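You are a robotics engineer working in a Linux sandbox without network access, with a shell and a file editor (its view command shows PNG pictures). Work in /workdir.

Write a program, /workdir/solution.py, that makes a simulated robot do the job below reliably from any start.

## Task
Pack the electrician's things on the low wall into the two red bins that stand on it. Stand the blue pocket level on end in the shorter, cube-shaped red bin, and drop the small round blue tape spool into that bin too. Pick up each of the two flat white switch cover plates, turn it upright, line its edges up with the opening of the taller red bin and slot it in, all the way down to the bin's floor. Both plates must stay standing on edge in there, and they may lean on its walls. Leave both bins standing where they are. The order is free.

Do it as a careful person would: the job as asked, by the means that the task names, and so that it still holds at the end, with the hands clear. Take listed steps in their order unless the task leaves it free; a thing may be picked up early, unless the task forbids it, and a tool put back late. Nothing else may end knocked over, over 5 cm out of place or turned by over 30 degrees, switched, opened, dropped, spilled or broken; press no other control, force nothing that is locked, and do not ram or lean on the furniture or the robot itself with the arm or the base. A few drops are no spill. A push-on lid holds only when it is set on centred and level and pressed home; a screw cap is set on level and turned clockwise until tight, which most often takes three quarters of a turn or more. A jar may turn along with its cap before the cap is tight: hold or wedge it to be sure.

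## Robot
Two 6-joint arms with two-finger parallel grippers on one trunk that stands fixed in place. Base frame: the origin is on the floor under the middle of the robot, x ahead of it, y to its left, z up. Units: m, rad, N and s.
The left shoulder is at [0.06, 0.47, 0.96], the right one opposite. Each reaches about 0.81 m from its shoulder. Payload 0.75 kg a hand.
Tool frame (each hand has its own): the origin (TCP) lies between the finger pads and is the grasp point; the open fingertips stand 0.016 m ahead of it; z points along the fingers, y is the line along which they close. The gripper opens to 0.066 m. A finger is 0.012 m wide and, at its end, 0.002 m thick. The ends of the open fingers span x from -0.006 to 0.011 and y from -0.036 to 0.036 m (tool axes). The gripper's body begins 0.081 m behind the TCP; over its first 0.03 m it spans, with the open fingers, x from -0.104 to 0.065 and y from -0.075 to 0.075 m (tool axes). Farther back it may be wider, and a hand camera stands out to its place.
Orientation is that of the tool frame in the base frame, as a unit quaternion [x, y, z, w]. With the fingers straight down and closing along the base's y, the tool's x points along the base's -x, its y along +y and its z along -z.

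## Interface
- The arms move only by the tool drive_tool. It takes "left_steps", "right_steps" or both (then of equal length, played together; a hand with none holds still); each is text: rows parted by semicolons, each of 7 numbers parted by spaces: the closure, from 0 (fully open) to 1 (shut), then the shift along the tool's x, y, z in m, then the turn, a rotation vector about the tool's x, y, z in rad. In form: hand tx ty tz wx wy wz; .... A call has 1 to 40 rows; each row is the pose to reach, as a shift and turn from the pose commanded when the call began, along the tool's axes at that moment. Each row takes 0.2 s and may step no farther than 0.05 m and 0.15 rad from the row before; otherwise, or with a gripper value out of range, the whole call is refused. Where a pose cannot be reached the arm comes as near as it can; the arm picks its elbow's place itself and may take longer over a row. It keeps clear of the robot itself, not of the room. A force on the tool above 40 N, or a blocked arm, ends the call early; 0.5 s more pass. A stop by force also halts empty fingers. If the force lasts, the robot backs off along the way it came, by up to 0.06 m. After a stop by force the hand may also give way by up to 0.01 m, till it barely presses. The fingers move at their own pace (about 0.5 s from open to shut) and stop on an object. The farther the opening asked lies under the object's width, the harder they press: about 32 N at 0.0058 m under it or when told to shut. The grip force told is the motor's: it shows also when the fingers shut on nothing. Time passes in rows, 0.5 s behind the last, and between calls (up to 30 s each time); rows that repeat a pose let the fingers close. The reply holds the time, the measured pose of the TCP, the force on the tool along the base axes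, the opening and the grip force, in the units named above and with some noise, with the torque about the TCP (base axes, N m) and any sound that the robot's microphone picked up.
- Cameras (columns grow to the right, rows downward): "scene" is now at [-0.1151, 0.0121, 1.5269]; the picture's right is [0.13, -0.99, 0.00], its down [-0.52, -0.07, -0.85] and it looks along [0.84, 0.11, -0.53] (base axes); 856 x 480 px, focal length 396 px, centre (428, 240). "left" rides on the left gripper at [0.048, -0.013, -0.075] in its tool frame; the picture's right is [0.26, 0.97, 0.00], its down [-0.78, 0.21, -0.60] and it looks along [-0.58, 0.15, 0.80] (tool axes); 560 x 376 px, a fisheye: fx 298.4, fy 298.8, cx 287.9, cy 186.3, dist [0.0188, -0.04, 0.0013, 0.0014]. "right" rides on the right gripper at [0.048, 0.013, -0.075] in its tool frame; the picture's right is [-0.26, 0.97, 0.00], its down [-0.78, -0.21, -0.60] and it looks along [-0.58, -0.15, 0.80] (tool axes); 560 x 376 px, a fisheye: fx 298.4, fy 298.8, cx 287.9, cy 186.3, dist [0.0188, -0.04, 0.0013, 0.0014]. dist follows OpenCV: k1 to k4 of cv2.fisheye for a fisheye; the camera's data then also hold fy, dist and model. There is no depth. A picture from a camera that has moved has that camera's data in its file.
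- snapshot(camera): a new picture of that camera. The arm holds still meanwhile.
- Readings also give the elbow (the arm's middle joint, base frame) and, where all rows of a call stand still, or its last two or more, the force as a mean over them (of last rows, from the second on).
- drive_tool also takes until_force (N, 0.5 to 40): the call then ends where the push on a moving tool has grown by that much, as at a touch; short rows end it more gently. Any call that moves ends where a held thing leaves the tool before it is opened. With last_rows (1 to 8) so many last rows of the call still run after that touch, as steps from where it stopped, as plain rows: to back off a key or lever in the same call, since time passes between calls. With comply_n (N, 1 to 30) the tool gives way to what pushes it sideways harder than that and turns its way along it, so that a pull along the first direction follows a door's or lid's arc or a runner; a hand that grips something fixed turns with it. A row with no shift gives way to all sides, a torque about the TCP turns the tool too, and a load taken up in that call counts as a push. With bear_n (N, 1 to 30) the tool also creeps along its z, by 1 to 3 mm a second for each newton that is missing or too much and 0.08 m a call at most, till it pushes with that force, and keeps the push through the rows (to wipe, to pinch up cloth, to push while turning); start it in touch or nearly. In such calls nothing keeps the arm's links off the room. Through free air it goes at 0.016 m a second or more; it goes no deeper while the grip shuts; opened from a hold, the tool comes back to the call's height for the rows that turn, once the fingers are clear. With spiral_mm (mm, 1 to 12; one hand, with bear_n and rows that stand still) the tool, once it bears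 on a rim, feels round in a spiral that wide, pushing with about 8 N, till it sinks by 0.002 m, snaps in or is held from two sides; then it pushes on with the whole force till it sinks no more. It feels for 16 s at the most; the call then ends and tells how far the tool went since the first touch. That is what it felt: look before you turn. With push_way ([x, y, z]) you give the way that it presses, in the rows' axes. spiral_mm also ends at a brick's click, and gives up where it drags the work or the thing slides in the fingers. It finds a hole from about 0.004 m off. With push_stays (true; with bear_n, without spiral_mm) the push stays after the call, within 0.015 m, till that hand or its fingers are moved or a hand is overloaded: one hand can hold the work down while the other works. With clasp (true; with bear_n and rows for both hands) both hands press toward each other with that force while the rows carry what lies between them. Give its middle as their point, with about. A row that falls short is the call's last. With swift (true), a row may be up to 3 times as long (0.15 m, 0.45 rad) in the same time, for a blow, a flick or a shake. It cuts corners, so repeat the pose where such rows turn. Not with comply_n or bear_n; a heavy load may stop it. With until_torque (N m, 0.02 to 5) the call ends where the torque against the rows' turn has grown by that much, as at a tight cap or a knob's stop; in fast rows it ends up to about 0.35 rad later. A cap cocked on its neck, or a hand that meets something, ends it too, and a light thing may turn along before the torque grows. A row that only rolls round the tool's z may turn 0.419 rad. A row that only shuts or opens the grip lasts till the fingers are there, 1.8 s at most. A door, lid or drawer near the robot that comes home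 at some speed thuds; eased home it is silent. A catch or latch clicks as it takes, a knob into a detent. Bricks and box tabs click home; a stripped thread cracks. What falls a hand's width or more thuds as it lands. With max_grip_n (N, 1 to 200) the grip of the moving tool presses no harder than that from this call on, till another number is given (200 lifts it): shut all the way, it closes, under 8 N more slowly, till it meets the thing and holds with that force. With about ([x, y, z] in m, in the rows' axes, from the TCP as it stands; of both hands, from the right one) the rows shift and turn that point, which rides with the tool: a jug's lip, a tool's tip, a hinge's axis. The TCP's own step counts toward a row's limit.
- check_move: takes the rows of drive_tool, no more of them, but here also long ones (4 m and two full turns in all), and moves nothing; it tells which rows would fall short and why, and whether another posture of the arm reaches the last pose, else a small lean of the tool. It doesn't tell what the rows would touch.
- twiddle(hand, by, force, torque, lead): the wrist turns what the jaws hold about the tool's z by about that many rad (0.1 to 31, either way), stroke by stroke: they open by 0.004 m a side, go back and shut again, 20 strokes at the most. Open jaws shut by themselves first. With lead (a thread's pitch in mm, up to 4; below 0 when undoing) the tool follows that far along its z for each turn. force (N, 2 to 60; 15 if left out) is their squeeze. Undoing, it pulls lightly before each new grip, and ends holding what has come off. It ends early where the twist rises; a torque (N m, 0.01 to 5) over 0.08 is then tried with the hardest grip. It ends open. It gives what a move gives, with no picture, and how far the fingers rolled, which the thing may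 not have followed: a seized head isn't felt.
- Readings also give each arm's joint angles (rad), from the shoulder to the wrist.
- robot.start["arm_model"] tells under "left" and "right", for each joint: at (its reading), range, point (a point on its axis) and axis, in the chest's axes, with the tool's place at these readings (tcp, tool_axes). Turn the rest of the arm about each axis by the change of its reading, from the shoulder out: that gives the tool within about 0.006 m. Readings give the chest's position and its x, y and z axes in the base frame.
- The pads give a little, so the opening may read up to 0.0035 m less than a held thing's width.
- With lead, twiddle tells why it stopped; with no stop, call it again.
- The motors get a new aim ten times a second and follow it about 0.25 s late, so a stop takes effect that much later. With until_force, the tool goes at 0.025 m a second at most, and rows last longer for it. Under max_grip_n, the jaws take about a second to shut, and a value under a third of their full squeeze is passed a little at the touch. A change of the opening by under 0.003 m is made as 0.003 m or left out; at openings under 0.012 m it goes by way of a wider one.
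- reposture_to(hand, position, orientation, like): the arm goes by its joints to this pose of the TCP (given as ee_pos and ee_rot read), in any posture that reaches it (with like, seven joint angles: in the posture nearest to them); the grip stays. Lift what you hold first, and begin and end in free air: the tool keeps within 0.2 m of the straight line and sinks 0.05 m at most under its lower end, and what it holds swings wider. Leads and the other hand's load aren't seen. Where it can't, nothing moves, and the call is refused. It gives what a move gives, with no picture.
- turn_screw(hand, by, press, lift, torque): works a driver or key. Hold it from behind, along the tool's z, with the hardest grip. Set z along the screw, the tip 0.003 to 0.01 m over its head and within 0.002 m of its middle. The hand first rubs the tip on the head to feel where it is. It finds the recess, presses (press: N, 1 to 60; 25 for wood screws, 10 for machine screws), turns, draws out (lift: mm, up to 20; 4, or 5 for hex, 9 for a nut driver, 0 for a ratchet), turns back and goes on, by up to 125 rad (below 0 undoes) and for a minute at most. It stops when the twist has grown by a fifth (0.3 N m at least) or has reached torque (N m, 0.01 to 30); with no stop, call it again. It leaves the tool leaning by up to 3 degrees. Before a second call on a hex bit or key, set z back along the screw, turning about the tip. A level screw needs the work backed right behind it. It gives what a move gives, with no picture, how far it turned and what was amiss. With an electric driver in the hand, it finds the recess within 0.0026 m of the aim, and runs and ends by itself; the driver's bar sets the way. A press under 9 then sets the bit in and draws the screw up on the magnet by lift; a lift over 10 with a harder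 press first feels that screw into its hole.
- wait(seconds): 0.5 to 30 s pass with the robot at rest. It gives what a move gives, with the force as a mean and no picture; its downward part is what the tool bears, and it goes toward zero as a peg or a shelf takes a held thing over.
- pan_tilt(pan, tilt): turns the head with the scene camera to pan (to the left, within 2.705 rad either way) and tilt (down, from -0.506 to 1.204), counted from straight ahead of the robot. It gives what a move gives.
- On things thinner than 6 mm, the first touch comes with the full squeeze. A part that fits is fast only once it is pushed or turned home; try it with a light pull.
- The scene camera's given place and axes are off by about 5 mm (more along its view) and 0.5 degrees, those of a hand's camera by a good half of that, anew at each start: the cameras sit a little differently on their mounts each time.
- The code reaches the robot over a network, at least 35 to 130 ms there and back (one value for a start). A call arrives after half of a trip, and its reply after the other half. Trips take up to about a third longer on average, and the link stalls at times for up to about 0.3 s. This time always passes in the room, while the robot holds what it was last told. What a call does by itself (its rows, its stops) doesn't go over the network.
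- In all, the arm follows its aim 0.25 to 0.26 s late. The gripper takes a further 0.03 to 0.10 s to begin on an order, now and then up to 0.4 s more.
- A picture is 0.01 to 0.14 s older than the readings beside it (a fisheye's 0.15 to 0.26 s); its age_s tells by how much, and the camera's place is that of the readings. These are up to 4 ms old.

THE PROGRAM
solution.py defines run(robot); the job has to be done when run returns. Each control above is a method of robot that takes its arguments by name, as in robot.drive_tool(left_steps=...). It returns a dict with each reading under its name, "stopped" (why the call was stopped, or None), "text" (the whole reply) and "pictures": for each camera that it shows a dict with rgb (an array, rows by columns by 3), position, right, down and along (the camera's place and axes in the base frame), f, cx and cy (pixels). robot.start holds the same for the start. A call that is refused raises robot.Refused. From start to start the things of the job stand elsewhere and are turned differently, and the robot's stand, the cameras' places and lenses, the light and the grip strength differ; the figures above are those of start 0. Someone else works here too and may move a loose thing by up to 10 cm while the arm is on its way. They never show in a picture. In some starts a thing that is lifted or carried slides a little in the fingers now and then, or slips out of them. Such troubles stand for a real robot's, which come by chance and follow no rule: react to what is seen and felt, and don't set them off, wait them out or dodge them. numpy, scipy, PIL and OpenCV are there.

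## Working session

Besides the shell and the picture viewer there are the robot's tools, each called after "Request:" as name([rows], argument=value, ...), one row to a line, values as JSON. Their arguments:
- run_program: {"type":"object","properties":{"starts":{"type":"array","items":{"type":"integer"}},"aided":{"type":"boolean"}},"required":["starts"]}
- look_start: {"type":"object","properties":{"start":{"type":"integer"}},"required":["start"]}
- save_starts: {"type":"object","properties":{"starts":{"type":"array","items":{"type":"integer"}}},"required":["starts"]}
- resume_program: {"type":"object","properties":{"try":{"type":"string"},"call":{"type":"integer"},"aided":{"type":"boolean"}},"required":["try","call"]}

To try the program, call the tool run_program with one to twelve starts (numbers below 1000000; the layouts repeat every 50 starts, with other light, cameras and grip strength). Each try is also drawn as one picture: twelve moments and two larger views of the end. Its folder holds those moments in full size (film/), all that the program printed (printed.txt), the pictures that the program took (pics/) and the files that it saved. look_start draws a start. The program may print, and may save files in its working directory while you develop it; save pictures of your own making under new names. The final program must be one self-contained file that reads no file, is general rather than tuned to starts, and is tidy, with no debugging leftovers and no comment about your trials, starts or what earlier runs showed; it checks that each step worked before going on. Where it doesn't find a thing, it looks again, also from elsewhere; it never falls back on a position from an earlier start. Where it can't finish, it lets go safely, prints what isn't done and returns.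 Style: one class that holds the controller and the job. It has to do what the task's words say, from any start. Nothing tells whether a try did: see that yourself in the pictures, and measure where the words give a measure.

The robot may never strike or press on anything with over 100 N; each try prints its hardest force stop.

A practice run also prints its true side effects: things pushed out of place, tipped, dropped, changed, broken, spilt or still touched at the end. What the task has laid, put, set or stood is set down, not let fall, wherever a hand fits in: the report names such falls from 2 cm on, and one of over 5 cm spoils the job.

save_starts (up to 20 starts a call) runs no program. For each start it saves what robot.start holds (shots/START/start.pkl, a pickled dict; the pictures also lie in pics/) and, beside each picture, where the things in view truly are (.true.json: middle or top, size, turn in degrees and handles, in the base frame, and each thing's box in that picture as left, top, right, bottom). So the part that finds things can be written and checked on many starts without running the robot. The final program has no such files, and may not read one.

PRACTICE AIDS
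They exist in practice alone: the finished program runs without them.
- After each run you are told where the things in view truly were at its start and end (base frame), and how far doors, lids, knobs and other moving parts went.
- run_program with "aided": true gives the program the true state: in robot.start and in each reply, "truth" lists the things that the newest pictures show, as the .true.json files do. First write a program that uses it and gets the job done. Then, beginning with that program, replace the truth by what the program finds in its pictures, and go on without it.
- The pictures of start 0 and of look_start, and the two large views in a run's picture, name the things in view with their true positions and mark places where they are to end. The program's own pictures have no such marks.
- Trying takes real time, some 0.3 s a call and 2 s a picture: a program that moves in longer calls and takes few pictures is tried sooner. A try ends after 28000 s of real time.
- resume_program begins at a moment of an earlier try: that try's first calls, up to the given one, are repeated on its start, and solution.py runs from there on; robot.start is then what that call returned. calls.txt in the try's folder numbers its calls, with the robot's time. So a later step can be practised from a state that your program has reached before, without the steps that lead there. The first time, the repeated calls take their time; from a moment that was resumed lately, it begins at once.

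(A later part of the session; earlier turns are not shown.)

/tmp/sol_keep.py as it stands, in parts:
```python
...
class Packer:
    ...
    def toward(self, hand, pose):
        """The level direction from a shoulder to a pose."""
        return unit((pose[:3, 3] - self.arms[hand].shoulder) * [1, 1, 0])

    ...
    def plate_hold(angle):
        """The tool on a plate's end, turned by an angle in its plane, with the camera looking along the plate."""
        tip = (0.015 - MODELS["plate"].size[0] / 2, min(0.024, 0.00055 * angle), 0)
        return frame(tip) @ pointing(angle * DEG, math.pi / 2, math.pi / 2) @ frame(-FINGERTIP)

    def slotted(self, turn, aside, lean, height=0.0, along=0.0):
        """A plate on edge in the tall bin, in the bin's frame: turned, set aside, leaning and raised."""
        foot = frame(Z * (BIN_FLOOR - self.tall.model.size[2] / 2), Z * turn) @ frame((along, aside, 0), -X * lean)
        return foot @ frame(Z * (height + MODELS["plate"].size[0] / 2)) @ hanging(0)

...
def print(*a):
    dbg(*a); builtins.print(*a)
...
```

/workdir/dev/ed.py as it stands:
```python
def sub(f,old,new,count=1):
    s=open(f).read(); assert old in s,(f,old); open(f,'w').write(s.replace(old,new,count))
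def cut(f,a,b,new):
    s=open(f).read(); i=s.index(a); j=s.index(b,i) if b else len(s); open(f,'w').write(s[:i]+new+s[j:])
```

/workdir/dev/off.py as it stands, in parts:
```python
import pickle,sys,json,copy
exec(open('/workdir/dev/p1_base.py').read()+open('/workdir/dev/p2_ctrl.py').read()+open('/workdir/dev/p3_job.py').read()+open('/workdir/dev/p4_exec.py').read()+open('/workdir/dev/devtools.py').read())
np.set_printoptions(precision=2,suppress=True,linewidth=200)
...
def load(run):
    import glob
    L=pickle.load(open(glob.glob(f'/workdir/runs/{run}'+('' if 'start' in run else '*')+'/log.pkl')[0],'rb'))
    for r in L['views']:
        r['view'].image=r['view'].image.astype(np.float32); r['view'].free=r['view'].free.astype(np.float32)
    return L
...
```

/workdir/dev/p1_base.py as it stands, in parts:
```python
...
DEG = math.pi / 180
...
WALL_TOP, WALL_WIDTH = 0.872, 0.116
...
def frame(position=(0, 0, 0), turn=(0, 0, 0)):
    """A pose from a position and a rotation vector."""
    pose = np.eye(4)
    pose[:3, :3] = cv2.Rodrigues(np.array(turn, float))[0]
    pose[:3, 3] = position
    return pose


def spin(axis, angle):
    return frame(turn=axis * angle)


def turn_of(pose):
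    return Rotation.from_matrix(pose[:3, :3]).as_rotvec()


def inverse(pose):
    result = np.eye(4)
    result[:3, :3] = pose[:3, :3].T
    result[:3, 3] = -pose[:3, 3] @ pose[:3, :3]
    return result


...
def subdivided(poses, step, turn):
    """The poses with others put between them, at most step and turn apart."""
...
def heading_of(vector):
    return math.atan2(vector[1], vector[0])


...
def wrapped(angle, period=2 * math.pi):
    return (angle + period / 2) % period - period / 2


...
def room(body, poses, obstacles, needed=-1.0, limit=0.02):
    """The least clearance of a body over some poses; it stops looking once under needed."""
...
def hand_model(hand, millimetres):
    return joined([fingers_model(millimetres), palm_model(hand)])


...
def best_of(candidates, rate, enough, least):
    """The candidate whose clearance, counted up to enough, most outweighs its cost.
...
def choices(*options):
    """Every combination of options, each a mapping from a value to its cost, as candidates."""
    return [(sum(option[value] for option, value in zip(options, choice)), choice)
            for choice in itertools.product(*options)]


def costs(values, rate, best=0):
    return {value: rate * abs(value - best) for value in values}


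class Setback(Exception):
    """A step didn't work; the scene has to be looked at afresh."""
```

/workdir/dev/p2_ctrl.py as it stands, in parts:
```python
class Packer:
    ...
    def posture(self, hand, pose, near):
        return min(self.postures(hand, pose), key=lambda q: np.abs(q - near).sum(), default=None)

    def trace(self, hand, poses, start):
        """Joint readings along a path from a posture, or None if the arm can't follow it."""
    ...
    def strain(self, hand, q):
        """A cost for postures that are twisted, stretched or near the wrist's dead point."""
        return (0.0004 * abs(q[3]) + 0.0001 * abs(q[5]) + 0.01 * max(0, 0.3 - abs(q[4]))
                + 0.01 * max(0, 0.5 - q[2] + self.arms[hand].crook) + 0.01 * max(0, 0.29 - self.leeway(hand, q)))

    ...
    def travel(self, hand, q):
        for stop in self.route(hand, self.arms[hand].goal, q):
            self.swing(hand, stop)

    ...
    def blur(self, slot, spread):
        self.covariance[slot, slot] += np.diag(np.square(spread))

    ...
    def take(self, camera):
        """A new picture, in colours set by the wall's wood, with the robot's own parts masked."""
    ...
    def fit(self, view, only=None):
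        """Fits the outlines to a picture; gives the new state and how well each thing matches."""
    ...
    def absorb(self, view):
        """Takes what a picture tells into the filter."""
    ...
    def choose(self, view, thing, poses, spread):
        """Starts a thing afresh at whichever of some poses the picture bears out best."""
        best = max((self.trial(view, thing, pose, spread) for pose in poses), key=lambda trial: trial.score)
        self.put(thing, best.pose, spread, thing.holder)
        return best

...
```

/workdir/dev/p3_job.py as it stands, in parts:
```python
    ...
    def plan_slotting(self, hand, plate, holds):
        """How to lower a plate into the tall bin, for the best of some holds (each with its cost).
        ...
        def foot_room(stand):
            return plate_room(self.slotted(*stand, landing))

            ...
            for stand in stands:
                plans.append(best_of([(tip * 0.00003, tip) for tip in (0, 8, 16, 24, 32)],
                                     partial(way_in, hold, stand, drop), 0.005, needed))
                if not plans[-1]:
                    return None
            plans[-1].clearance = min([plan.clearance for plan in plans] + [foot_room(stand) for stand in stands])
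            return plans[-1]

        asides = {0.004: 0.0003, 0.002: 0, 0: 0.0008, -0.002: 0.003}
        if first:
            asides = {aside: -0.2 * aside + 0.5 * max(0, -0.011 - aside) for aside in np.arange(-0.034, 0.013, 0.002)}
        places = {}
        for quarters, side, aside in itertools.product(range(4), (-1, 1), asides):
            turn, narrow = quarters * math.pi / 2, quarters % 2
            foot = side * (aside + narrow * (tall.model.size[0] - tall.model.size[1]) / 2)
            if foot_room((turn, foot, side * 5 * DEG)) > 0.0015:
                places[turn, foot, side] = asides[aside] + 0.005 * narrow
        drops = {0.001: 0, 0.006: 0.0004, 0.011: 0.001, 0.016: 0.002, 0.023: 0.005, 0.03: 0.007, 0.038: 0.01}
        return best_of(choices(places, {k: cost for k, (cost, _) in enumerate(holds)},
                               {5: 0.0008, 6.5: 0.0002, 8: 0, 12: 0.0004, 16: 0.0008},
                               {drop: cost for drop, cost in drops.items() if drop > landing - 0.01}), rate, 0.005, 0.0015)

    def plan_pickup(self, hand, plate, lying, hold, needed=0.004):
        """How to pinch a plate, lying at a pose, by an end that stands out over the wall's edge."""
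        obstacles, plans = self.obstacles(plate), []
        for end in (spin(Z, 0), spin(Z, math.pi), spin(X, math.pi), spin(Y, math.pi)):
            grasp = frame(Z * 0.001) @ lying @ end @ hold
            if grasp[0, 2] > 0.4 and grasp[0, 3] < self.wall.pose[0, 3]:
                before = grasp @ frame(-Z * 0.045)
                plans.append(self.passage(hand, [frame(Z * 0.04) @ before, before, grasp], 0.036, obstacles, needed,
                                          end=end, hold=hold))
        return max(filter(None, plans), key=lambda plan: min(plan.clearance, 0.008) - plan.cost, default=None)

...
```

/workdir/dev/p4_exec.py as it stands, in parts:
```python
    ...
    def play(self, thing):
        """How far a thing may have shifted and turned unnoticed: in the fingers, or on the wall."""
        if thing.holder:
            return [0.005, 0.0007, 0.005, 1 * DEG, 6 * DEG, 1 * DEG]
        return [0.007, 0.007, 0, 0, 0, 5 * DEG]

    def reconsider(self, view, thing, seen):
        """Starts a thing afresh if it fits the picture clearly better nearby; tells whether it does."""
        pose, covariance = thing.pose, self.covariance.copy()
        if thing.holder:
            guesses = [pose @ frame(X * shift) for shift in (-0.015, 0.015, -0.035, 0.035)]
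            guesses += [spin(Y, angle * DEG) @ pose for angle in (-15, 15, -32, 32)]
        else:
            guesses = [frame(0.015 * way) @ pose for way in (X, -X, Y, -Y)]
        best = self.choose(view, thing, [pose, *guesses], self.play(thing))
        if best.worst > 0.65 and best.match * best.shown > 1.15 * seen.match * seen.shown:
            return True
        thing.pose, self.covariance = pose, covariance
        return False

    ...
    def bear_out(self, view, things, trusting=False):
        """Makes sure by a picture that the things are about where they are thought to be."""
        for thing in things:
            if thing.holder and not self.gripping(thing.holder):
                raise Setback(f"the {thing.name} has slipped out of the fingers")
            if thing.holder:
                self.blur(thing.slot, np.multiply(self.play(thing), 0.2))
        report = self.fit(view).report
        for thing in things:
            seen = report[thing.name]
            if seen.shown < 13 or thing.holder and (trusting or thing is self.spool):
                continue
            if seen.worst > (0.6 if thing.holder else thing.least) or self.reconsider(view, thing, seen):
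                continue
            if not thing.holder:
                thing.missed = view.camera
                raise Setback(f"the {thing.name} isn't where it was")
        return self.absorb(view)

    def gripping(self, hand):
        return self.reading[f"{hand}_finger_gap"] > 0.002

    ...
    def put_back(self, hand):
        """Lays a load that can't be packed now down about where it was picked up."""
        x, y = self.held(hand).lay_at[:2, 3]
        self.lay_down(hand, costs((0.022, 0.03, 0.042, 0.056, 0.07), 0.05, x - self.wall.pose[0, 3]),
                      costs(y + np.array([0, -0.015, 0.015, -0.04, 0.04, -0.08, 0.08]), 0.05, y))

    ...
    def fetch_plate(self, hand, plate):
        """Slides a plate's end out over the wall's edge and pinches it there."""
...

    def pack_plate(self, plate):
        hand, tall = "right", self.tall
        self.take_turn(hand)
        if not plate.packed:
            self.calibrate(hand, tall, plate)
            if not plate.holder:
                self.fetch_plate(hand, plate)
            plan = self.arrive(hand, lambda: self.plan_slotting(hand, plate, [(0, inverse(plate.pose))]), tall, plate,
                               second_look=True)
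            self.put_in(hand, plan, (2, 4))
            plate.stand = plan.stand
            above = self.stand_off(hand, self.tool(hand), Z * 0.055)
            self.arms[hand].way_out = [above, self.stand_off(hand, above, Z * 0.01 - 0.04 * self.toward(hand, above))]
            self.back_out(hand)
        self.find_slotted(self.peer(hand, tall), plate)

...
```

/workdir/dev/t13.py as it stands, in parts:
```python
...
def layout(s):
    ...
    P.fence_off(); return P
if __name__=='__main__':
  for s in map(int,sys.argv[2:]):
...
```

View /tmp/a.png

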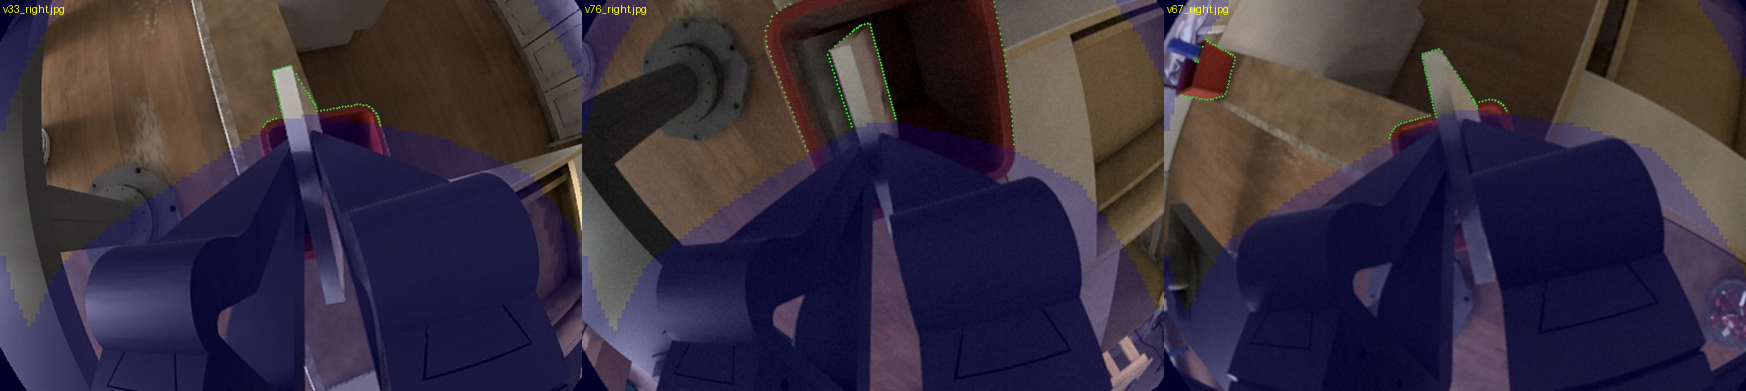

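```bash
cd /workdir/dev; python3 - <<'E'
from ed import *
sub('p4_exec.py','''            guesses += [spin(Y, angle * DEG) @ pose for angle in (-15, 15, -32, 32)]
''','''            widest = 6 if thing is self.level else 2
            guesses += [spin(Y, k * 16 * DEG) @ pose for k in range(-widest, widest + 1) if k]
''')
sub('p4_exec.py','''            if not thing.holder:
                thing.missed = view.camera
                raise Setback(f"the {thing.name} isn't where it was")
''','''            if not thing.holder:
                thing.missed = view.camera
                raise Setback(f"the {thing.name} isn't where it was")
            if view.camera == thing.holder and seen.worst < 0.4 and seen.match < 0.6:
                raise Setback(f"the {thing.name} has turned in the fingers")
''')
sub('p4_exec.py','''    def pack_plate(self, plate):
''','''    def turn_upright(self, hand, plate):
        """Turns a plate upright well beside its bin. If it has shifted in the fingers, the head finds out how."""
        slotting = self.plan_slotting(hand, plate, [(0, inverse(plate.pose))])
        if not slotting:
            self.put_back(hand)
            raise Setback(f"the {plate.name} can't be slotted in as it is held")
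        self.travel(hand, self.aside(hand, slotting, costs(range(-90, 121, 15), 0)))
        view = self.take(hand)
        self.blur(plate.slot, np.multiply(self.play(plate), 0.2))
        if not self.gripping(hand) or self.fit(view).report[plate.name].worst > 0.6:
            self.bear_out(view, [plate])
            return
        guesses = [spin(Y, angle * DEG) @ frame(Z * out) @ plate.pose for angle in range(-96, 97, 16) for out in (0, 0.01)]
        for heading in (55, 80, 30):
            self.travel(hand, self.aside(hand, slotting, costs((heading - 12, heading, heading + 12), 0.0003, heading)))
            view, before = self.take("scene"), plate.pose
            seen = self.choose(view, plate, guesses, self.play(plate))
            if seen.worst > 0.6 and seen.shown > 20:
                self.absorb(view)
                return
            plate.pose = before

    def pack_plate(self, plate):
''')
sub('p4_exec.py','''                self.fetch_plate(hand, plate)
''','''                self.fetch_plate(hand, plate)
            self.turn_upright(hand, plate)
''')
sub('p3_job.py','''    def plan_pickup(self''','''    def aside(self, hand, slotting, headings):
        """A posture like the first one of a slotting, but well beside the bin and at the best of some headings."""
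        start, obstacles = slotting.poses[0], self.obstacles()

        def rate(choice, _):
            away, heading = choice
            turn = (heading + 90) * DEG - heading_of(start[:3, 1])
            pose = frame(start[:3, 3] - Y * away, Z * turn) @ frame(turn=turn_of(start))
            q = self.posture(hand, pose, slotting.q)
            return q is not None and Record(q=q, clearance=room(hand_model(hand, 13), [pose], obstacles, limit=0.04),
                                            cost=0.002 * np.abs(q - slotting.q)[3:].sum() + self.strain(hand, q))

        best = best_of(choices(costs((0.15, 0.18, 0.21), 0.1, 0.21), headings), rate, 0.04, 0.01)
        if not best:
            raise Setback(f"the {hand} hand finds no room beside the tall bin")
        return best.q

    def plan_pickup(self''')
sub('p3_job.py','''        asides = {0.004: 0.0003, 0.002: 0, 0: 0.0008, -0.002: 0.003}
''','''        asides, leans = {0.004: 0.0003, 0.002: 0, 0: 0.002, -0.002: 0.005}, {5: 0.004, 6.5: 0.0008, 8: 0, 10: 0.0002}
''')
sub('p3_job.py','''np.arange(-0.034, 0.013, 0.002)}
''','''np.arange(-0.034, 0.013, 0.002)}
            leans = {5: 0.0015, 6.5: 0.0004, 8: 0, 12: 0.0004, 16: 0.0008}
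''')
sub('p3_job.py','''{k: cost for k, (cost, _) in enumerate(holds)},
                               {5: 0.0008, 6.5: 0.0002, 8: 0, 12: 0.0004, 16: 0.0008},
''','''{k: cost for k, (cost, _) in enumerate(holds)}, leans,
''')
E
python3 t36.py 021 022 023 | cut -c1-150 | head -80
```

```text
021_start10  1st L plan foot   0 lean  5 | rel foot   2.0 lean  5.6 skew  0.4 inplane -0.1 low 18.5 |  (8,-6)
021_start10  2nd L plan foot  -4 lean  8 | rel foot  -1.4 lean  8.2 skew -0.0 inplane  0.2 low 26.5 |  (-5,-15) (2,-15)
021_start11  1st L plan foot   2 lean  5 | rel foot   4.2 lean  5.4 skew  0.0 inplane -0.0 low 31.7 |  (19,-8)
021_start11  2nd L plan foot  -8 lean  5 | rel foot  -6.3 lean  5.6 skew  0.4 inplane  0.1 low 17.2 |  (21,-8) (13,-8)
021_start12  1st D plan foot   0 lean  5 | rel foot  -1.1 lean  5.5 skew -0.4 inplane  0.3 low 15.3 |  (5,-6)
021_start12  2nd D plan foot  -2 lean  8 | rel foot   1.9 lean  8.1 skew  0.2 inplane  0.2 low 25.0 |  (-12,-7) (3,-6)
021_start13  1st L plan foot  -0 lean  5 | rel foot   1.5 lean  5.4 skew  0.4 inplane -0.0 low 18.7 |  (18,-9)
021_start13  2nd L plan foot  -6 lean  5 | rel foot  -5.0 lean  5.3 skew  0.2 inplane -0.0 low  1.7 |  (20,-8) (14,-8)
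021_start2   1st L plan foot   2 lean  5 | rel foot   3.2 lean  5.4 skew -0.3 inplane  0.2 low 12.5 |  (22,-7)
021_start2   2nd L plan foot  -4 lean  5 | rel foot  -2.7 lean  5.1 skew -0.3 inplane -0.0 low  2.3 |  (22,-8) (16,-8)
021_start5   1st D plan foot   0 lean  5 | rel foot   2.1 lean  5.3 skew  0.4 inplane  0.3 low 17.3 |  (-1,-17)
021_start5   2nd L plan foot  -4 lean 12 | rel foot   0.6 lean 12.6 skew  0.1 inplane -0.3 low 34.0 |  (-5,-15) (1,-15)
021_start6   1st L plan foot   0 lean  5 | rel foot   0.1 lean  5.4 skew  0.0 inplane -0.1 low 18.6 |  (20,-8)
021_start6   2nd L plan foot  -8 lean  5 | rel foot  -8.0 lean  5.6 skew  0.3 inplane  0.1 low  3.8 |  (19,-8) (13,-8)
021_start7   1st L plan foot   2 lean  5 | rel foot   0.9 lean  5.4 skew -0.3 inplane -0.1 low 11.7 |  (21,-8)
021_start7   2nd L plan foot  -4 lean  5 | rel foot  -4.4 lean  5.3 skew  0.3 inplane -0.2 low  6.7 |  (21,-8) (14,-8)
021_start8   1st L plan foot   2 lean  5 | rel foot   3.4 lean  5.2 skew  0.1 inplane -0.2 low 30.8 |  (19,-8)
021_start8   2nd L plan foot  -6 lean  5 | rel foot  -5.6 lean  5.3 skew  0.3 inplane -0.4 low 13.9 |  (20,-8) (13,-8)
021_start9   1st L plan foot  -0 lean  5 | rel foot   1.9 lean  5.3 skew -0.5 inplane  0.2 low 17.2 |  (19,-8)
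021_start9   2nd L plan foot  -8 lean  5 | rel foot  -7.0 lean  5.4 skew  0.1 inplane  0.3 low  5.0 |  (19,-8) (12,-9)
022_start10  1st L plan foot   0 lean  5 | rel foot   1.6 lean  5.4 skew  0.3 inplane -0.2 low 18.0 |  (2,-6)
022_start10  2nd L plan foot  10 lean  5 | rel foot  11.3 lean  5.4 skew  0.2 inplane  0.1 low 29.4 |  (2,-6) (27,-7)
022_start11  1st L plan foot   2 lean  5 | rel foot   5.1 lean  5.4 skew  0.7 inplane  0.1 low 28.6 |  (23,-7)
022_start11  2nd L plan foot -22 lean  6 | rel foot -17.2 lean  6.9 skew  0.1 inplane  0.2 low 39.6 |  (22,-7) (7,-10)
022_start12  1st S plan foot   5 lean 12 | rel foot  13.5 lean 11.8 skew -0.2 inplane  0.4 low 38.9 |  (26,-7)
022_start12  2nd S plan foot  -1 lean  5 | rel foot   1.9 lean  4.8 skew  0.2 inplane  0.6 low 18.4 |  (-27,-7) (20,-9)
022_start14  1st S plan foot   7 lean  6 | rel foot  11.1 lean  6.3 skew -0.1 inplane -0.2 low 27.2 |  (27,-7)
022_start14  2nd S plan foot  -3 lean  6 | rel foot  -1.4 lean  6.3 skew -0.5 inplane  0.0 low 16.6 |  (27,-7) (19,-8)
022_start24  1st L plan foot   0 lean  5 | rel foot   1.2 lean  4.7 skew  0.3 inplane -0.1 low 15.9 |  (21,-8)
022_start24  2nd L plan foot  12 lean  6 | rel foot  16.5 lean  6.6 skew  0.0 inplane -0.2 low 36.5 |  (-22,-8) (30,-6)
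022_start26  1st S plan foot   5 lean  5 | rel foot   6.2 lean  5.1 skew  0.1 inplane -0.2 low 11.6 |  (-18,-11)
022_start26  2nd S plan foot   5 lean  5 | rel foot   6.9 lean  5.1 skew -0.0 inplane  0.1 low 11.0 |  (-18,-10) (14,-6)
022_start5   1st S plan foot   7 lean  5 | rel foot   9.6 lean  4.7 skew  0.1 inplane  0.2 low 17.4 |  (26,-7)
022_start5   2nd S plan foot   1 lean  5 | rel foot   0.8 lean  5.0 skew -0.1 inplane  0.4 low  3.3 |  (-26,-7) (23,-9)
022_start6   1st L plan foot   0 lean  5 | rel foot   0.5 lean  5.4 skew  0.1 inplane -0.1 low 18.9 |  (4,-6)
022_start6   2nd L plan foot  12 lean  5 | rel foot  15.2 lean  5.3 skew  0.2 inplane  0.2 low 30.6 |  (5,-6) (29,-6)
023_start15  1st L plan foot   2 lean  5 | rel foot   5.0 lean  5.2 skew  0.2 inplane -0.1 low 30.3 |  (22,-7)
023_start15  2nd L plan foot  -8 lean  5 | rel foot  -7.6 lean  5.4 skew -0.1 inplane -0.4 low 15.0 |  (21,-8) (12,-8)
023_start16  1st L plan foot   0 lean  5 | rel foot   2.9 lean  4.5 skew  0.0 inplane  0.0 low 17.3 |  (8,-6)
023_start16  2nd L plan foot   2 lean  5 | rel foot   4.0 lean  5.1 skew -0.3 inplane  0.4 low 19.3 |  (-7,-6) (21,-8)
023_start17  1st L plan foot   2 lean  5 | rel foot   2.4 lean  4.9 skew -0.0 inplane -0.0 low  9.0 |  (21,-8)
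023_start17  2nd L plan foot  -6 lean  6 | rel foot  -5.2 lean  6.6 skew  0.0 inplane  0.3 low  8.1 |  (20,-8) (13,-8)
023_start18  1st L plan foot   0 lean  5 | rel foot  -0.3 lean  5.3 skew  0.1 inplane  0.2 low 16.9 |  (1,-17)
023_start18  2nd L plan foot  12 lean  5 | rel foot  16.4 lean  4.5 skew  0.1 inplane -0.3 low 37.2 |  (-5,-15) (2,-15)
023_start19  1st L plan foot   2 lean  5 | rel foot   4.0 lean  4.9 skew -0.5 inplane -0.2 low  8.5 |  (22,-7)
023_start19  2nd L plan foot   0 lean  5 | rel foot   0.2 lean  5.2 skew -0.2 inplane  0.1 low 12.8 |  (22,-8) (16,-8)
023_start20  1st L plan foot   2 lean  6 | rel foot   7.1 lean  7.1 skew  0.1 inplane -0.4 low 31.6 |  (18,-8)
023_start21  1st L plan foot   0 lean  5 | rel foot   1.1 lean  5.0 skew  0.2 inplane  0.4 low 17.6 |  (18,-9)
023_start21  2nd L plan foot  -8 lean  5 | rel foot  -7.7 lean  4.8 skew  0.2 inplane  0.3 low  3.4 |  (18,-9) (12,-9)
023_start22  1st L plan foot   2 lean  8 | rel foot   6.3 lean  8.4 skew  0.2 inplane -0.5 low 39.7 |  (22,-8)
023_start22  2nd L plan foot  -6 lean  8 | rel foot  -4.7 lean  8.3 skew  0.1 inplane -0.3 low 17.1 |  (18,-9) (7,-10)
023_start23  1st L plan foot   2 lean  5 | rel foot   2.9 lean  4.9 skew  0.4 inplane  0.1 low  3.8 |  (20,-8)
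023_start23  2nd L plan foot  -4 lean  6 | rel foot  -3.9 lean  7.0 skew  0.4 inplane  1.3 low  4.8 |  (21,-8) (15,-8)
023_start25  1st L plan foot   0 lean  5 | rel foot   1.6 lean  4.9 skew  0.1 inplane  0.1 low 18.3 |  (-1,-17)
023_start25  2nd L plan foot  12 lean  5 | rel foot  17.6 lean  4.4 skew  0.1 inplane  0.4 low 30.7 |  (-1,-10)
023_start27  1st L plan foot   2 lean  5 | rel foot   4.6 lean  5.4 skew  0.2 inplane  0.2 low 39.3 |  (23,-7)
023_start27  2nd L plan foot  -8 lean  5 | rel foot  -7.0 lean  5.0 skew  0.3 inplane  0.0 low 16.2 |  (24,-7) (-5,-6)
023_start28  1st S plan foot   7 lean  6 | rel foot  10.5 lean  6.6 skew -0.0 inplane  0.2 low 35.1 |  (23,-8)
bend 0.2 n 7 median 17 p95 33 max 35
bend 0.3 n 39 median 28 p95 36 max 37
bend 0.4 n 90 median 29 p95 36 max 38
bend 0.5 n 252 median 21 p95 34 max 39
bend 0.6 n 244 median 16 p95 33 max 36
bend 0.7 n 160 median 16 p95 30 max 32
bend 0.8 n 187 median 11 p95 28 max 30
bend 0.9 n 220 median 10 p95 27 max 29
```

```bash
cd /workdir/dev; cat > t42.py <<'E'
exec(open('t13.py').read().split("if __name__")[0])
# slotting plans over bin places and yaws
np.set_printoptions(precision=2,suppress=True,linewidth=200)
P=layout(28); holds=[(a*.00002,P.plate_hold(a)) for a in HOLDS] if 'HOLDS' in globals() else [(a*.00002,P.plate_hold(a)) for a in range(0,76,15)]
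P.spool.pose=P.level.pose=None
for x,y in eval(sys.argv[1]):
  for rel in eval(sys.argv[2]):
    P.tall.pose=frame((x,y,WALL_TOP+.0675)); P.tall.pose=P.tall.pose@spin(Z,heading_of(P.toward('right',P.tall.pose))+rel*DEG)
    s='D %.3f rel %3d'%(np.linalg.norm((P.tall.pose[:3,3]-P.arms['right'].shoulder)[:2]),rel)
    for pl in P.plates: pl.pose=None; pl.packed=False
    for pl in P.plates:
        t0=time.time(); p=P.plan_slotting('right',pl,holds); t1=time.time()
        if not p: s+=' | NONE %.1fs'%(t1-t0); break
        s+=' | %.1fs turn %3.0f foot %3.0f lean %3.0f hold %2.0f drop %2.0f tip %2d cl %.1f bend %.2f'%(t1-t0,wrapped(p.stand[0],math.pi)/DEG,p.stand[1]*1e3*np.sign(p.stand[2]),p.stand[2]/DEG,heading_of(p.hold[:3,2])/DEG,p.choice[1]*1e3,p.choice[2],p.clearance*1e3,min(q[2] for q in P.trace('right',subdivided(p.poses,.025,.2),p.q))-P.arms['right'].crook)
        turn,aside,lean=p.stand; t=round(turn/(math.pi/2))*math.pi/2
        rest=np.sign(lean)*math.asin(((.0375 if abs(math.sin(t))<.1 else .0425)-aside*np.sign(lean))/.114)
        pl.pose=P.tall.pose@P.slotted(t,aside,rest); pl.packed=True
    print(s,flush=True)
E
(OMP_NUM_THREADS=1 python3 t42.py "[(.57,-.15),(.57,-.06),(.58,-.01)]" "range(-75,91,15)" > /tmp/o1 & OMP_NUM_THREADS=1 python3 t42.py "[(.59,.03),(.59,.07)]" "range(-75,91,15)" >/tmp/o2; wait); cat /tmp/o1 /tmp/o2
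```

```text
D 0.602 rel -75 | 1.2s turn   0 foot   2 lean  -8 hold 30 drop 30 tip  8 cl 3.7 bend 0.46 | 2.4s turn   0 foot -10 lean  -6 hold 30 drop  6 tip 24 cl 4.8 bend 0.32
D 0.602 rel -60 | 1.0s turn   0 foot   4 lean  -6 hold 15 drop 16 tip 16 cl 2.5 bend 0.38 | 2.4s turn   0 foot -10 lean  -6 hold 30 drop  6 tip 16 cl 4.8 bend 0.59
D 0.602 rel -45 | 0.6s turn   0 foot   2 lean  -6 hold 15 drop 16 tip 16 cl 3.5 bend 0.42 | 1.7s turn   0 foot -10 lean  -8 hold 15 drop  6 tip 16 cl 5.2 bend 0.44
D 0.602 rel -30 | 0.7s turn   0 foot   2 lean  -6 hold 15 drop 16 tip 16 cl 3.5 bend 0.41 | 1.7s turn   0 foot -10 lean  -8 hold 15 drop  6 tip 16 cl 5.2 bend 0.44
D 0.602 rel -15 | 1.6s turn   0 foot   2 lean   6 hold 30 drop 23 tip 16 cl 4.0 bend 0.64 | 1.9s turn   0 foot -10 lean   6 hold 30 drop  6 tip 16 cl 4.8 bend 0.73
D 0.602 rel   0 | 4.1s turn   0 foot   2 lean  -8 hold 30 drop 30 tip  8 cl 3.7 bend 0.61 | 5.3s turn   0 foot -10 lean  -8 hold 30 drop 16 tip  8 cl 5.1 bend 0.62
D 0.602 rel  15 | 1.5s turn   0 foot   2 lean  -6 hold 30 drop 23 tip 16 cl 4.0 bend 0.64 | 1.8s turn   0 foot -10 lean  -6 hold 30 drop  6 tip 16 cl 4.8 bend 0.73
D 0.602 rel  30 | 0.7s turn   0 foot   2 lean   6 hold 15 drop 16 tip 16 cl 3.5 bend 0.41 | 1.7s turn   0 foot -10 lean   8 hold 15 drop  6 tip 16 cl 5.2 bend 0.44
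D 0.602 rel  45 | 0.6s turn   0 foot   2 lean   6 hold 15 drop 16 tip 16 cl 3.5 bend 0.42 | 1.8s turn   0 foot -10 lean   8 hold 15 drop  6 tip 16 cl 5.2 bend 0.44
D 0.602 rel  60 | 1.0s turn   0 foot   4 lean   6 hold 15 drop 16 tip 16 cl 2.5 bend 0.38 | 2.2s turn   0 foot -10 lean   6 hold 30 drop  6 tip 16 cl 4.8 bend 0.59
D 0.602 rel  75 | 1.1s turn   0 foot   2 lean   8 hold 30 drop 30 tip  8 cl 3.7 bend 0.46 | 2.5s turn   0 foot -10 lean   6 hold 30 drop  6 tip 24 cl 4.8 bend 0.32
D 0.602 rel  90 | 4.7s turn -90 foot   7 lean  -8 hold 30 drop 30 tip  8 cl 3.0 bend 0.61 | 10.0s turn -90 foot  -5 lean  -8 hold 30 drop  6 tip  8 cl 2.0 bend 0.62
D 0.654 rel -75 | 1.8s turn -90 foot   7 lean   6 hold 45 drop 30 tip  8 cl 3.1 bend 0.75 | 3.4s turn -90 foot  -3 lean  -6 hold 45 drop 16 tip  8 cl 2.5 bend 0.47
D 0.654 rel -60 | 1.1s turn   0 foot   2 lean -10 hold 45 drop 38 tip  8 cl 2.4 bend 0.49 | 1.3s turn   0 foot  -4 lean  -8 hold 45 drop 30 tip 24 cl 4.2 bend 0.30
D 0.654 rel -45 | 0.8s turn   0 foot   2 lean  -6 hold 45 drop 30 tip  8 cl 3.2 bend 0.58 | 1.1s turn   0 foot  -8 lean  -5 hold 45 drop 16 tip 16 cl 5.5 bend 0.49
D 0.654 rel -30 | 1.2s turn   0 foot   2 lean  -6 hold 45 drop 30 tip  8 cl 3.2 bend 0.72 | 2.1s turn   0 foot -10 lean  -6 hold 30 drop  6 tip 24 cl 4.8 bend 0.30
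D 0.654 rel -15 | 1.4s turn   0 foot   2 lean  -6 hold 30 drop 23 tip 24 cl 4.0 bend 0.33 | 2.4s turn   0 foot  -8 lean  -5 hold 45 drop 16 tip  8 cl 5.5 bend 0.70
D 0.654 rel   0 | 2.3s turn   0 foot   2 lean  -6 hold 45 drop 30 tip  8 cl 3.2 bend 0.66 | 3.6s turn   0 foot -12 lean  -6 hold 45 drop 16 tip  8 cl 4.9 bend 0.67
D 0.654 rel  15 | 1.4s turn   0 foot   2 lean   6 hold 30 drop 23 tip 24 cl 4.0 bend 0.33 | 2.2s turn   0 foot  -8 lean   5 hold 45 drop 16 tip  8 cl 5.5 bend 0.70
D 0.654 rel  30 | 1.2s turn   0 foot   2 lean   6 hold 45 drop 30 tip  8 cl 3.2 bend 0.72 | 2.0s turn   0 foot -10 lean   6 hold 30 drop  6 tip 24 cl 4.8 bend 0.30
D 0.654 rel  45 | 0.8s turn   0 foot   2 lean   6 hold 45 drop 30 tip  8 cl 3.2 bend 0.58 | 1.2s turn   0 foot  -8 lean   5 hold 45 drop 16 tip 16 cl 5.5 bend 0.49
D 0.654 rel  60 | 1.1s turn   0 foot   2 lean  10 hold 45 drop 38 tip  8 cl 2.4 bend 0.49 | 1.3s turn   0 foot  -4 lean   8 hold 45 drop 30 tip 24 cl 4.2 bend 0.30
D 0.654 rel  75 | 1.8s turn -90 foot   7 lean  -6 hold 45 drop 30 tip  8 cl 3.1 bend 0.75 | 3.3s turn -90 foot  -3 lean   6 hold 45 drop 16 tip  8 cl 2.5 bend 0.47
D 0.654 rel  90 | 2.2s turn -90 foot   7 lean   6 hold 45 drop 30 tip  8 cl 3.0 bend 0.66 | 6.0s turn -90 foot  -3 lean  -6 hold 45 drop 16 tip  8 cl 2.5 bend 0.67
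D 0.694 rel -75 | 1.3s turn -90 foot   9 lean   6 hold 45 drop 30 tip 16 cl 2.3 bend 0.42 | 2.5s turn -90 foot  -3 lean   6 hold 45 drop 16 tip 16 cl 1.7 bend 0.43
D 0.694 rel -60 | 1.1s turn -90 foot   9 lean   6 hold 45 drop 30 tip 16 cl 1.8 bend 0.37 | 2.5s turn -90 foot  -3 lean   6 hold 45 drop 16 tip 16 cl 1.9 bend 0.31
D 0.694 rel -45 | 0.7s turn   0 foot   4 lean  -6 hold 60 drop 38 tip  8 cl 2.6 bend 0.50 | 1.9s turn   0 foot  -2 lean  -6 hold 60 drop 38 tip  8 cl 3.4 bend 0.43
D 0.694 rel -30 | 1.2s turn   0 foot   2 lean -10 hold 45 drop 38 tip  8 cl 2.4 bend 0.41 | 2.1s turn   0 foot -12 lean  -8 hold 45 drop 16 tip 24 cl 2.4 bend 0.33
D 0.694 rel -15 | 1.0s turn   0 foot   2 lean  -6 hold 45 drop 30 tip 16 cl 3.2 bend 0.39 | 1.3s turn   0 foot  -8 lean  -5 hold 45 drop 16 tip 24 cl 5.5 bend 0.41
D 0.694 rel   0 | 2.3s turn   0 foot   2 lean   6 hold 60 drop 38 tip  8 cl 2.5 bend 0.78 | 3.7s turn   0 foot -12 lean   8 hold 45 drop 16 tip 16 cl 2.4 bend 0.37
D 0.694 rel  15 | 1.1s turn   0 foot   2 lean   6 hold 45 drop 30 tip 16 cl 3.2 bend 0.39 | 1.2s turn   0 foot  -8 lean   5 hold 45 drop 16 tip 24 cl 5.5 bend 0.41
D 0.694 rel  30 | 1.1s turn   0 foot   2 lean  10 hold 45 drop 38 tip  8 cl 2.4 bend 0.41 | 1.8s turn   0 foot -12 lean   8 hold 45 drop 16 tip 24 cl 2.4 bend 0.33
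D 0.694 rel  45 | 0.7s turn   0 foot   4 lean   6 hold 60 drop 38 tip  8 cl 2.6 bend 0.50 | 1.7s turn   0 foot  -2 lean   6 hold 60 drop 38 tip  8 cl 3.4 bend 0.43
D 0.694 rel  60 | 1.0s turn -90 foot   9 lean  -6 hold 45 drop 30 tip 16 cl 1.8 bend 0.37 | 2.0s turn -90 foot  -3 lean  -6 hold 45 drop 16 tip 16 cl 1.9 bend 0.31
D 0.694 rel  75 | 1.1s turn -90 foot   9 lean  -6 hold 45 drop 30 tip 16 cl 2.3 bend 0.42 | 2.0s turn -90 foot  -3 lean  -6 hold 45 drop 16 tip 16 cl 1.7 bend 0.43
D 0.694 rel  90 | 1.8s turn -90 foot   7 lean   6 hold 60 drop 38 tip  8 cl 2.5 bend 0.77 | 4.4s turn -90 foot  -7 lean   8 hold 45 drop 16 tip 16 cl 1.7 bend 0.37
D 0.729 rel -75 | 0.7s turn -90 foot   7 lean   6 hold 60 drop 38 tip  8 cl 2.5 bend 0.51 | 2.2s turn -90 foot   1 lean   6 hold 60 drop 38 tip  8 cl 3.3 bend 0.49
D 0.729 rel -60 | 0.8s turn -90 foot   9 lean   6 hold 60 drop 38 tip  8 cl 2.6 bend 0.39 | 2.2s turn -90 foot   3 lean   8 hold 60 drop 38 tip  8 cl 2.3 bend 0.41
D 0.729 rel -45 | NONE 0.5s
D 0.729 rel -30 | 0.7s turn   0 foot   0 lean  -8 hold 60 drop 38 tip  8 cl 1.6 bend 0.38 | 1.4s turn   0 foot  -6 lean  -8 hold 60 drop 38 tip  8 cl 3.0 bend 0.32
D 0.729 rel -15 | 0.7s turn   0 foot   2 lean  -6 hold 60 drop 38 tip  8 cl 2.5 bend 0.49 | 1.7s turn   0 foot  -6 lean  -6 hold 60 drop 38 tip  8 cl 4.7 bend 0.46
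D 0.729 rel   0 | 1.1s turn   0 foot   2 lean  -6 hold 60 drop 38 tip 16 cl 2.5 bend 0.48 | 2.3s turn   0 foot   4 lean   6 hold 60 drop 38 tip 16 cl 2.6 bend 0.48
D 0.729 rel  15 | 0.7s turn   0 foot   2 lean   6 hold 60 drop 38 tip  8 cl 2.5 bend 0.49 | 1.7s turn   0 foot  -6 lean   6 hold 60 drop 38 tip  8 cl 4.7 bend 0.46
D 0.729 rel  30 | 0.8s turn   0 foot   0 lean   8 hold 60 drop 38 tip  8 cl 1.6 bend 0.38 | 1.5s turn   0 foot  -6 lean   8 hold 60 drop 38 tip  8 cl 3.0 bend 0.32
D 0.729 rel  45 | NONE 0.4s
D 0.729 rel  60 | 0.7s turn -90 foot   9 lean  -6 hold 60 drop 38 tip  8 cl 2.6 bend 0.39 | 2.1s turn -90 foot   3 lean  -8 hold 60 drop 38 tip  8 cl 2.3 bend 0.41
D 0.729 rel  75 | 0.7s turn -90 foot   7 lean  -6 hold 60 drop 38 tip  8 cl 2.5 bend 0.51 | 2.3s turn -90 foot   1 lean  -6 hold 60 drop 38 tip  8 cl 3.3 bend 0.49
D 0.729 rel  90 | 1.2s turn -90 foot   7 lean  -6 hold 60 drop 38 tip 16 cl 2.5 bend 0.48 | 3.1s turn -90 foot  13 lean   6 hold 60 drop 38 tip 16 cl 1.5 bend 0.47
D 0.757 rel -75 | NONE 0.5s
D 0.757 rel -60 | NONE 0.4s
D 0.757 rel -45 | NONE 0.3s
D 0.757 rel -30 | NONE 0.4s
D 0.757 rel -15 | NONE 0.5s
D 0.757 rel   0 | NONE 0.5s
D 0.757 rel  15 | NONE 0.6s
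D 0.757 rel  30 | NONE 0.4s
D 0.757 rel  45 | NONE 0.3s
D 0.757 rel  60 | NONE 0.4s
D 0.757 rel  75 | NONE 0.5s
D 0.757 rel  90 | NONE 0.5s
```

```bash
cd /workdir/dev; cat > t43.py <<'E'
exec(open('off.py').read())
import glob,re
seen={}
for run in sorted(glob.glob('../runs/02[0-3]_*'),reverse=True):
    s=int(run.split('start')[1])
    if s in seen: continue
    try: L=pickle.load(open(run+'/log.pkl','rb'))
    except Exception: continue
    r=[r for r in L['views'] if r['n']==4]
    if not r: continue
    seen[s]=r[0]['things']
for s in sorted(seen):
    T=seen[s]; print(s,'wall %.0f'%(T['wall'][0][0,3]*1e3),' '.join('%s(%.0f,%.0f)'%(k[:4],*T[k][0][:2,3]*1e3) for k in ('cube bin','level','spool','tall bin','first plate','second plate') if T[k][0] is not None))
E
python3 t43.py
```

```text
1 wall 512 cube(555,410) leve(557,210) spoo(592,-66) tall(572,-187) firs(559,-447) seco(557,-317)
2 wall 509 cube(568,421) leve(588,237) spoo(569,49) tall(558,-180) firs(558,-448) seco(548,-331)
3 wall 515 cube(571,419) leve(581,237) spoo(546,25) tall(560,-84) firs(594,-267) seco(563,-409)
5 wall 504 cube(562,424) leve(563,275) spoo(555,89) tall(564,-121) firs(552,-446) seco(568,-324)
6 wall 507 cube(569,424) leve(576,256) tall(551,-100) firs(555,-452) seco(556,-307)
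7 wall 508 cube(564,440) leve(554,138) spoo(544,-20) tall(545,-166) firs(556,-442) seco(548,-326)
8 wall 511 cube(558,448) leve(576,284) spoo(602,100) tall(562,-66) firs(559,-400) seco(567,-215)
9 wall 514 cube(584,440) leve(592,239) spoo(549,-23) tall(574,-139) firs(561,-280) seco(569,-420)
10 wall 516 cube(582,450) leve(592,268) spoo(557,101) tall(583,-150) firs(564,-444) seco(564,-314)
11 wall 521 cube(565,428) leve(585,198) spoo(588,27) tall(591,-77) firs(569,-460) seco(562,-340)
12 wall 497 cube(567,428) leve(559,264) spoo(570,101) tall(554,-73) firs(545,-452) seco(535,-335)
13 wall 521 cube(581,425) leve(594,258) spoo(574,4) tall(586,-170) firs(570,-451) seco(562,-331)
14 wall 516 cube(579,454) leve(596,251) spoo(573,103) tall(574,-49) firs(563,-439) seco(566,-197)
15 wall 511 cube(588,376) leve(574,205) spoo(600,33) tall(590,-126) firs(559,-446) seco(559,-321)
16 wall 509 cube(563,391) leve(560,227) spoo(594,-21) tall(566,-127) firs(556,-448) seco(554,-328)
17 wall 513 cube(572,344) leve(578,191) spoo(550,-73) tall(588,-192) firs(560,-452) seco(560,-314)
18 wall 513 cube(555,392) leve(547,218) spoo(544,68) tall(561,-115) firs(560,-463) seco(572,-329)
19 wall 515 cube(555,396) leve(531,219) spoo(542,-40) tall(564,-176) firs(564,-460) seco(557,-340)
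20 wall 515 cube(588,444) leve(560,288) spoo(573,58) tall(567,-101) firs(562,-448) seco(549,-299)
21 wall 514 cube(573,426) leve(571,238) spoo(545,56) tall(565,-174) firs(563,-451) seco(555,-331)
22 wall 513 cube(574,378) leve(557,212) spoo(578,47) tall(567,-129) firs(556,-282) seco(561,-439)
23 wall 495 cube(554,419) leve(560,261) spoo(546,-40) tall(537,-199) firs(543,-451) seco(533,-334)
24 wall 518 cube(562,415) leve(595,228) spoo(615,50) tall(567,-183) firs(565,-453) seco(567,-322)
25 wall 519 cube(569,414) leve(568,248) spoo(549,116) tall(579,-195) firs(566,-453) seco(558,-335)
26 wall 526 cube(572,367) leve(583,223) spoo(564,79) tall(592,-88) firs(588,-284) seco(574,-453)
27 wall 511 cube(557,521) leve(534,314) spoo(602,145) tall(580,-0) firs(559,-344) seco(551,-224)
28 wall 494 cube(567,532) leve(552,389) spoo(568,147) tall(569,30) firs(559,-129) seco(549,-338)
```

```bash
cd /workdir/dev; python3 - <<'E'
from ed import *
cut('p3_job.py','        places = {}\n','    def aside(self','''        places, skews = {}, {0: 0, -12: 0.015, 12: 0.015, -24: 0.022, 24: 0.022}
        for quarters, skew, side, aside in itertools.product(range(4), skews, (-1, 1), asides):
            turn, narrow = quarters * math.pi / 2 + skew * DEG, quarters % 2
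            foot = side * (aside + narrow * (tall.model.size[0] - tall.model.size[1]) / 2)
            facing = spin(Z, turn)[:3, 0] @ np.cross(Z, back) > (0.7 if skew else -0.5)
            if facing and foot_room((turn, foot, side * 5 * DEG)) > 0.0015:
                places[turn, foot, side] = asides[aside] + 0.005 * narrow + skews[skew]
        drops = {0.001: 0, 0.006: 0.0004, 0.011: 0.001, 0.016: 0.002, 0.023: 0.005, 0.03: 0.007, 0.038: 0.01, 0.044: 0.016}
        return best_of(choices(places, {k: cost for k, (cost, _) in enumerate(holds)}, leans,
                               {drop: cost for drop, cost in drops.items() if drop > landing - 0.01}), rate, 0.005, 0.0015)

''')
E
(OMP_NUM_THREADS=1 python3 t42.py "[(.59,.03),(.57,-.15)]" "range(0,91,15)" > /tmp/o1 & OMP_NUM_THREADS=1 python3 t42.py "[(.59,.05),(.59,.07)]" "range(0,91,15)" >/tmp/o2; wait); cat /tmp/o1 /tmp/o2
```

```text
D 0.729 rel   0 | 1.4s turn   0 foot   2 lean  -6 hold 60 drop 38 tip 16 cl 2.5 bend 0.48 | 2.1s turn   0 foot   4 lean   6 hold 60 drop 38 tip 16 cl 2.6 bend 0.48
D 0.729 rel  15 | 0.5s turn   0 foot   2 lean   6 hold 60 drop 38 tip  8 cl 2.5 bend 0.49 | 1.3s turn   0 foot  -6 lean   6 hold 60 drop 38 tip  8 cl 4.7 bend 0.46
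D 0.729 rel  30 | 0.8s turn   0 foot   0 lean   8 hold 60 drop 38 tip  8 cl 1.6 bend 0.38 | 1.1s turn   0 foot  -6 lean   8 hold 60 drop 38 tip  8 cl 3.0 bend 0.32
D 0.729 rel  45 | 1.4s turn -12 foot   2 lean  10 hold 60 drop 44 tip  8 cl 4.2 bend 0.42 | 1.4s turn -12 foot -12 lean  12 hold 60 drop 44 tip  8 cl 4.3 bend 0.39
D 0.729 rel  60 | 0.7s turn -90 foot   9 lean  -6 hold 60 drop 38 tip  8 cl 2.6 bend 0.39 | 1.8s turn -90 foot   3 lean  -8 hold 60 drop 38 tip  8 cl 2.3 bend 0.41
D 0.729 rel  75 | 0.6s turn -90 foot   7 lean  -6 hold 60 drop 38 tip  8 cl 2.5 bend 0.51 | 1.9s turn -90 foot   1 lean  -6 hold 60 drop 38 tip  8 cl 3.3 bend 0.49
D 0.729 rel  90 | 1.2s turn -90 foot   7 lean  -6 hold 60 drop 38 tip 16 cl 2.5 bend 0.48 | 2.6s turn -90 foot  13 lean   6 hold 60 drop 38 tip 16 cl 1.5 bend 0.47
D 0.602 rel   0 | 3.5s turn   0 foot   2 lean  -8 hold 30 drop 30 tip  8 cl 3.7 bend 0.61 | 4.8s turn   0 foot -10 lean  -8 hold 30 drop 16 tip  8 cl 5.1 bend 0.62
D 0.602 rel  15 | 1.4s turn   0 foot   2 lean  -6 hold 30 drop 23 tip 16 cl 4.0 bend 0.64 | 1.6s turn   0 foot -10 lean  -6 hold 30 drop  6 tip 16 cl 4.8 bend 0.73
D 0.602 rel  30 | 0.6s turn   0 foot   2 lean   6 hold 15 drop 16 tip 16 cl 3.5 bend 0.41 | 1.4s turn   0 foot -10 lean   8 hold 15 drop  6 tip 16 cl 5.2 bend 0.44
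D 0.602 rel  45 | 0.5s turn   0 foot   2 lean   6 hold 15 drop 16 tip 16 cl 3.5 bend 0.42 | 1.5s turn   0 foot -10 lean   8 hold 15 drop  6 tip 16 cl 5.2 bend 0.44
D 0.602 rel  60 | 0.9s turn   0 foot   4 lean   6 hold 15 drop 16 tip 16 cl 2.5 bend 0.38 | 2.2s turn   0 foot -10 lean   6 hold 30 drop  6 tip 16 cl 4.8 bend 0.59
D 0.602 rel  75 | 1.0s turn   0 foot   2 lean   8 hold 30 drop 30 tip  8 cl 3.7 bend 0.46 | 2.2s turn   0 foot -10 lean   6 hold 30 drop  6 tip 24 cl 4.8 bend 0.32
D 0.602 rel  90 | 4.0s turn -90 foot   7 lean  -8 hold 30 drop 30 tip  8 cl 3.0 bend 0.61 | 8.9s turn -90 foot  -5 lean  -8 hold 30 drop  6 tip  8 cl 2.0 bend 0.62
D 0.742 rel   0 | 2.5s turn -12 foot   2 lean  -6 hold 60 drop 38 tip 16 cl 3.5 bend 0.33 | 4.1s turn   0 foot -20 lean -12 hold 60 drop 38 tip 24 cl 1.5 bend 0.30
D 0.742 rel  15 | 0.9s turn   0 foot   0 lean   8 hold 60 drop 38 tip 16 cl 1.6 bend 0.35 | 1.3s turn   0 foot  -6 lean   8 hold 60 drop 38 tip 16 cl 3.0 bend 0.32
D 0.742 rel  30 | 1.5s turn -12 foot   2 lean  10 hold 60 drop 44 tip  8 cl 4.2 bend 0.35 | 1.4s turn   0 foot  -2 lean  12 hold 60 drop 44 tip 16 cl 1.8 bend 0.32
D 0.742 rel  45 | NONE 1.7s
D 0.742 rel  60 | NONE 2.3s
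D 0.742 rel  75 | 0.6s turn -90 foot   9 lean  -6 hold 60 drop 38 tip 16 cl 2.6 bend 0.35 | 1.6s turn -90 foot   3 lean  -8 hold 60 drop 38 tip 16 cl 2.3 bend 0.36
D 0.742 rel  90 | NONE 4.1s
D 0.757 rel   0 | NONE 1.3s
D 0.757 rel  15 | NONE 1.3s
D 0.757 rel  30 | NONE 1.1s
D 0.757 rel  45 | NONE 0.9s
D 0.757 rel  60 | NONE 1.1s
D 0.757 rel  75 | NONE 1.2s
D 0.757 rel  90 | NONE 1.2s
```

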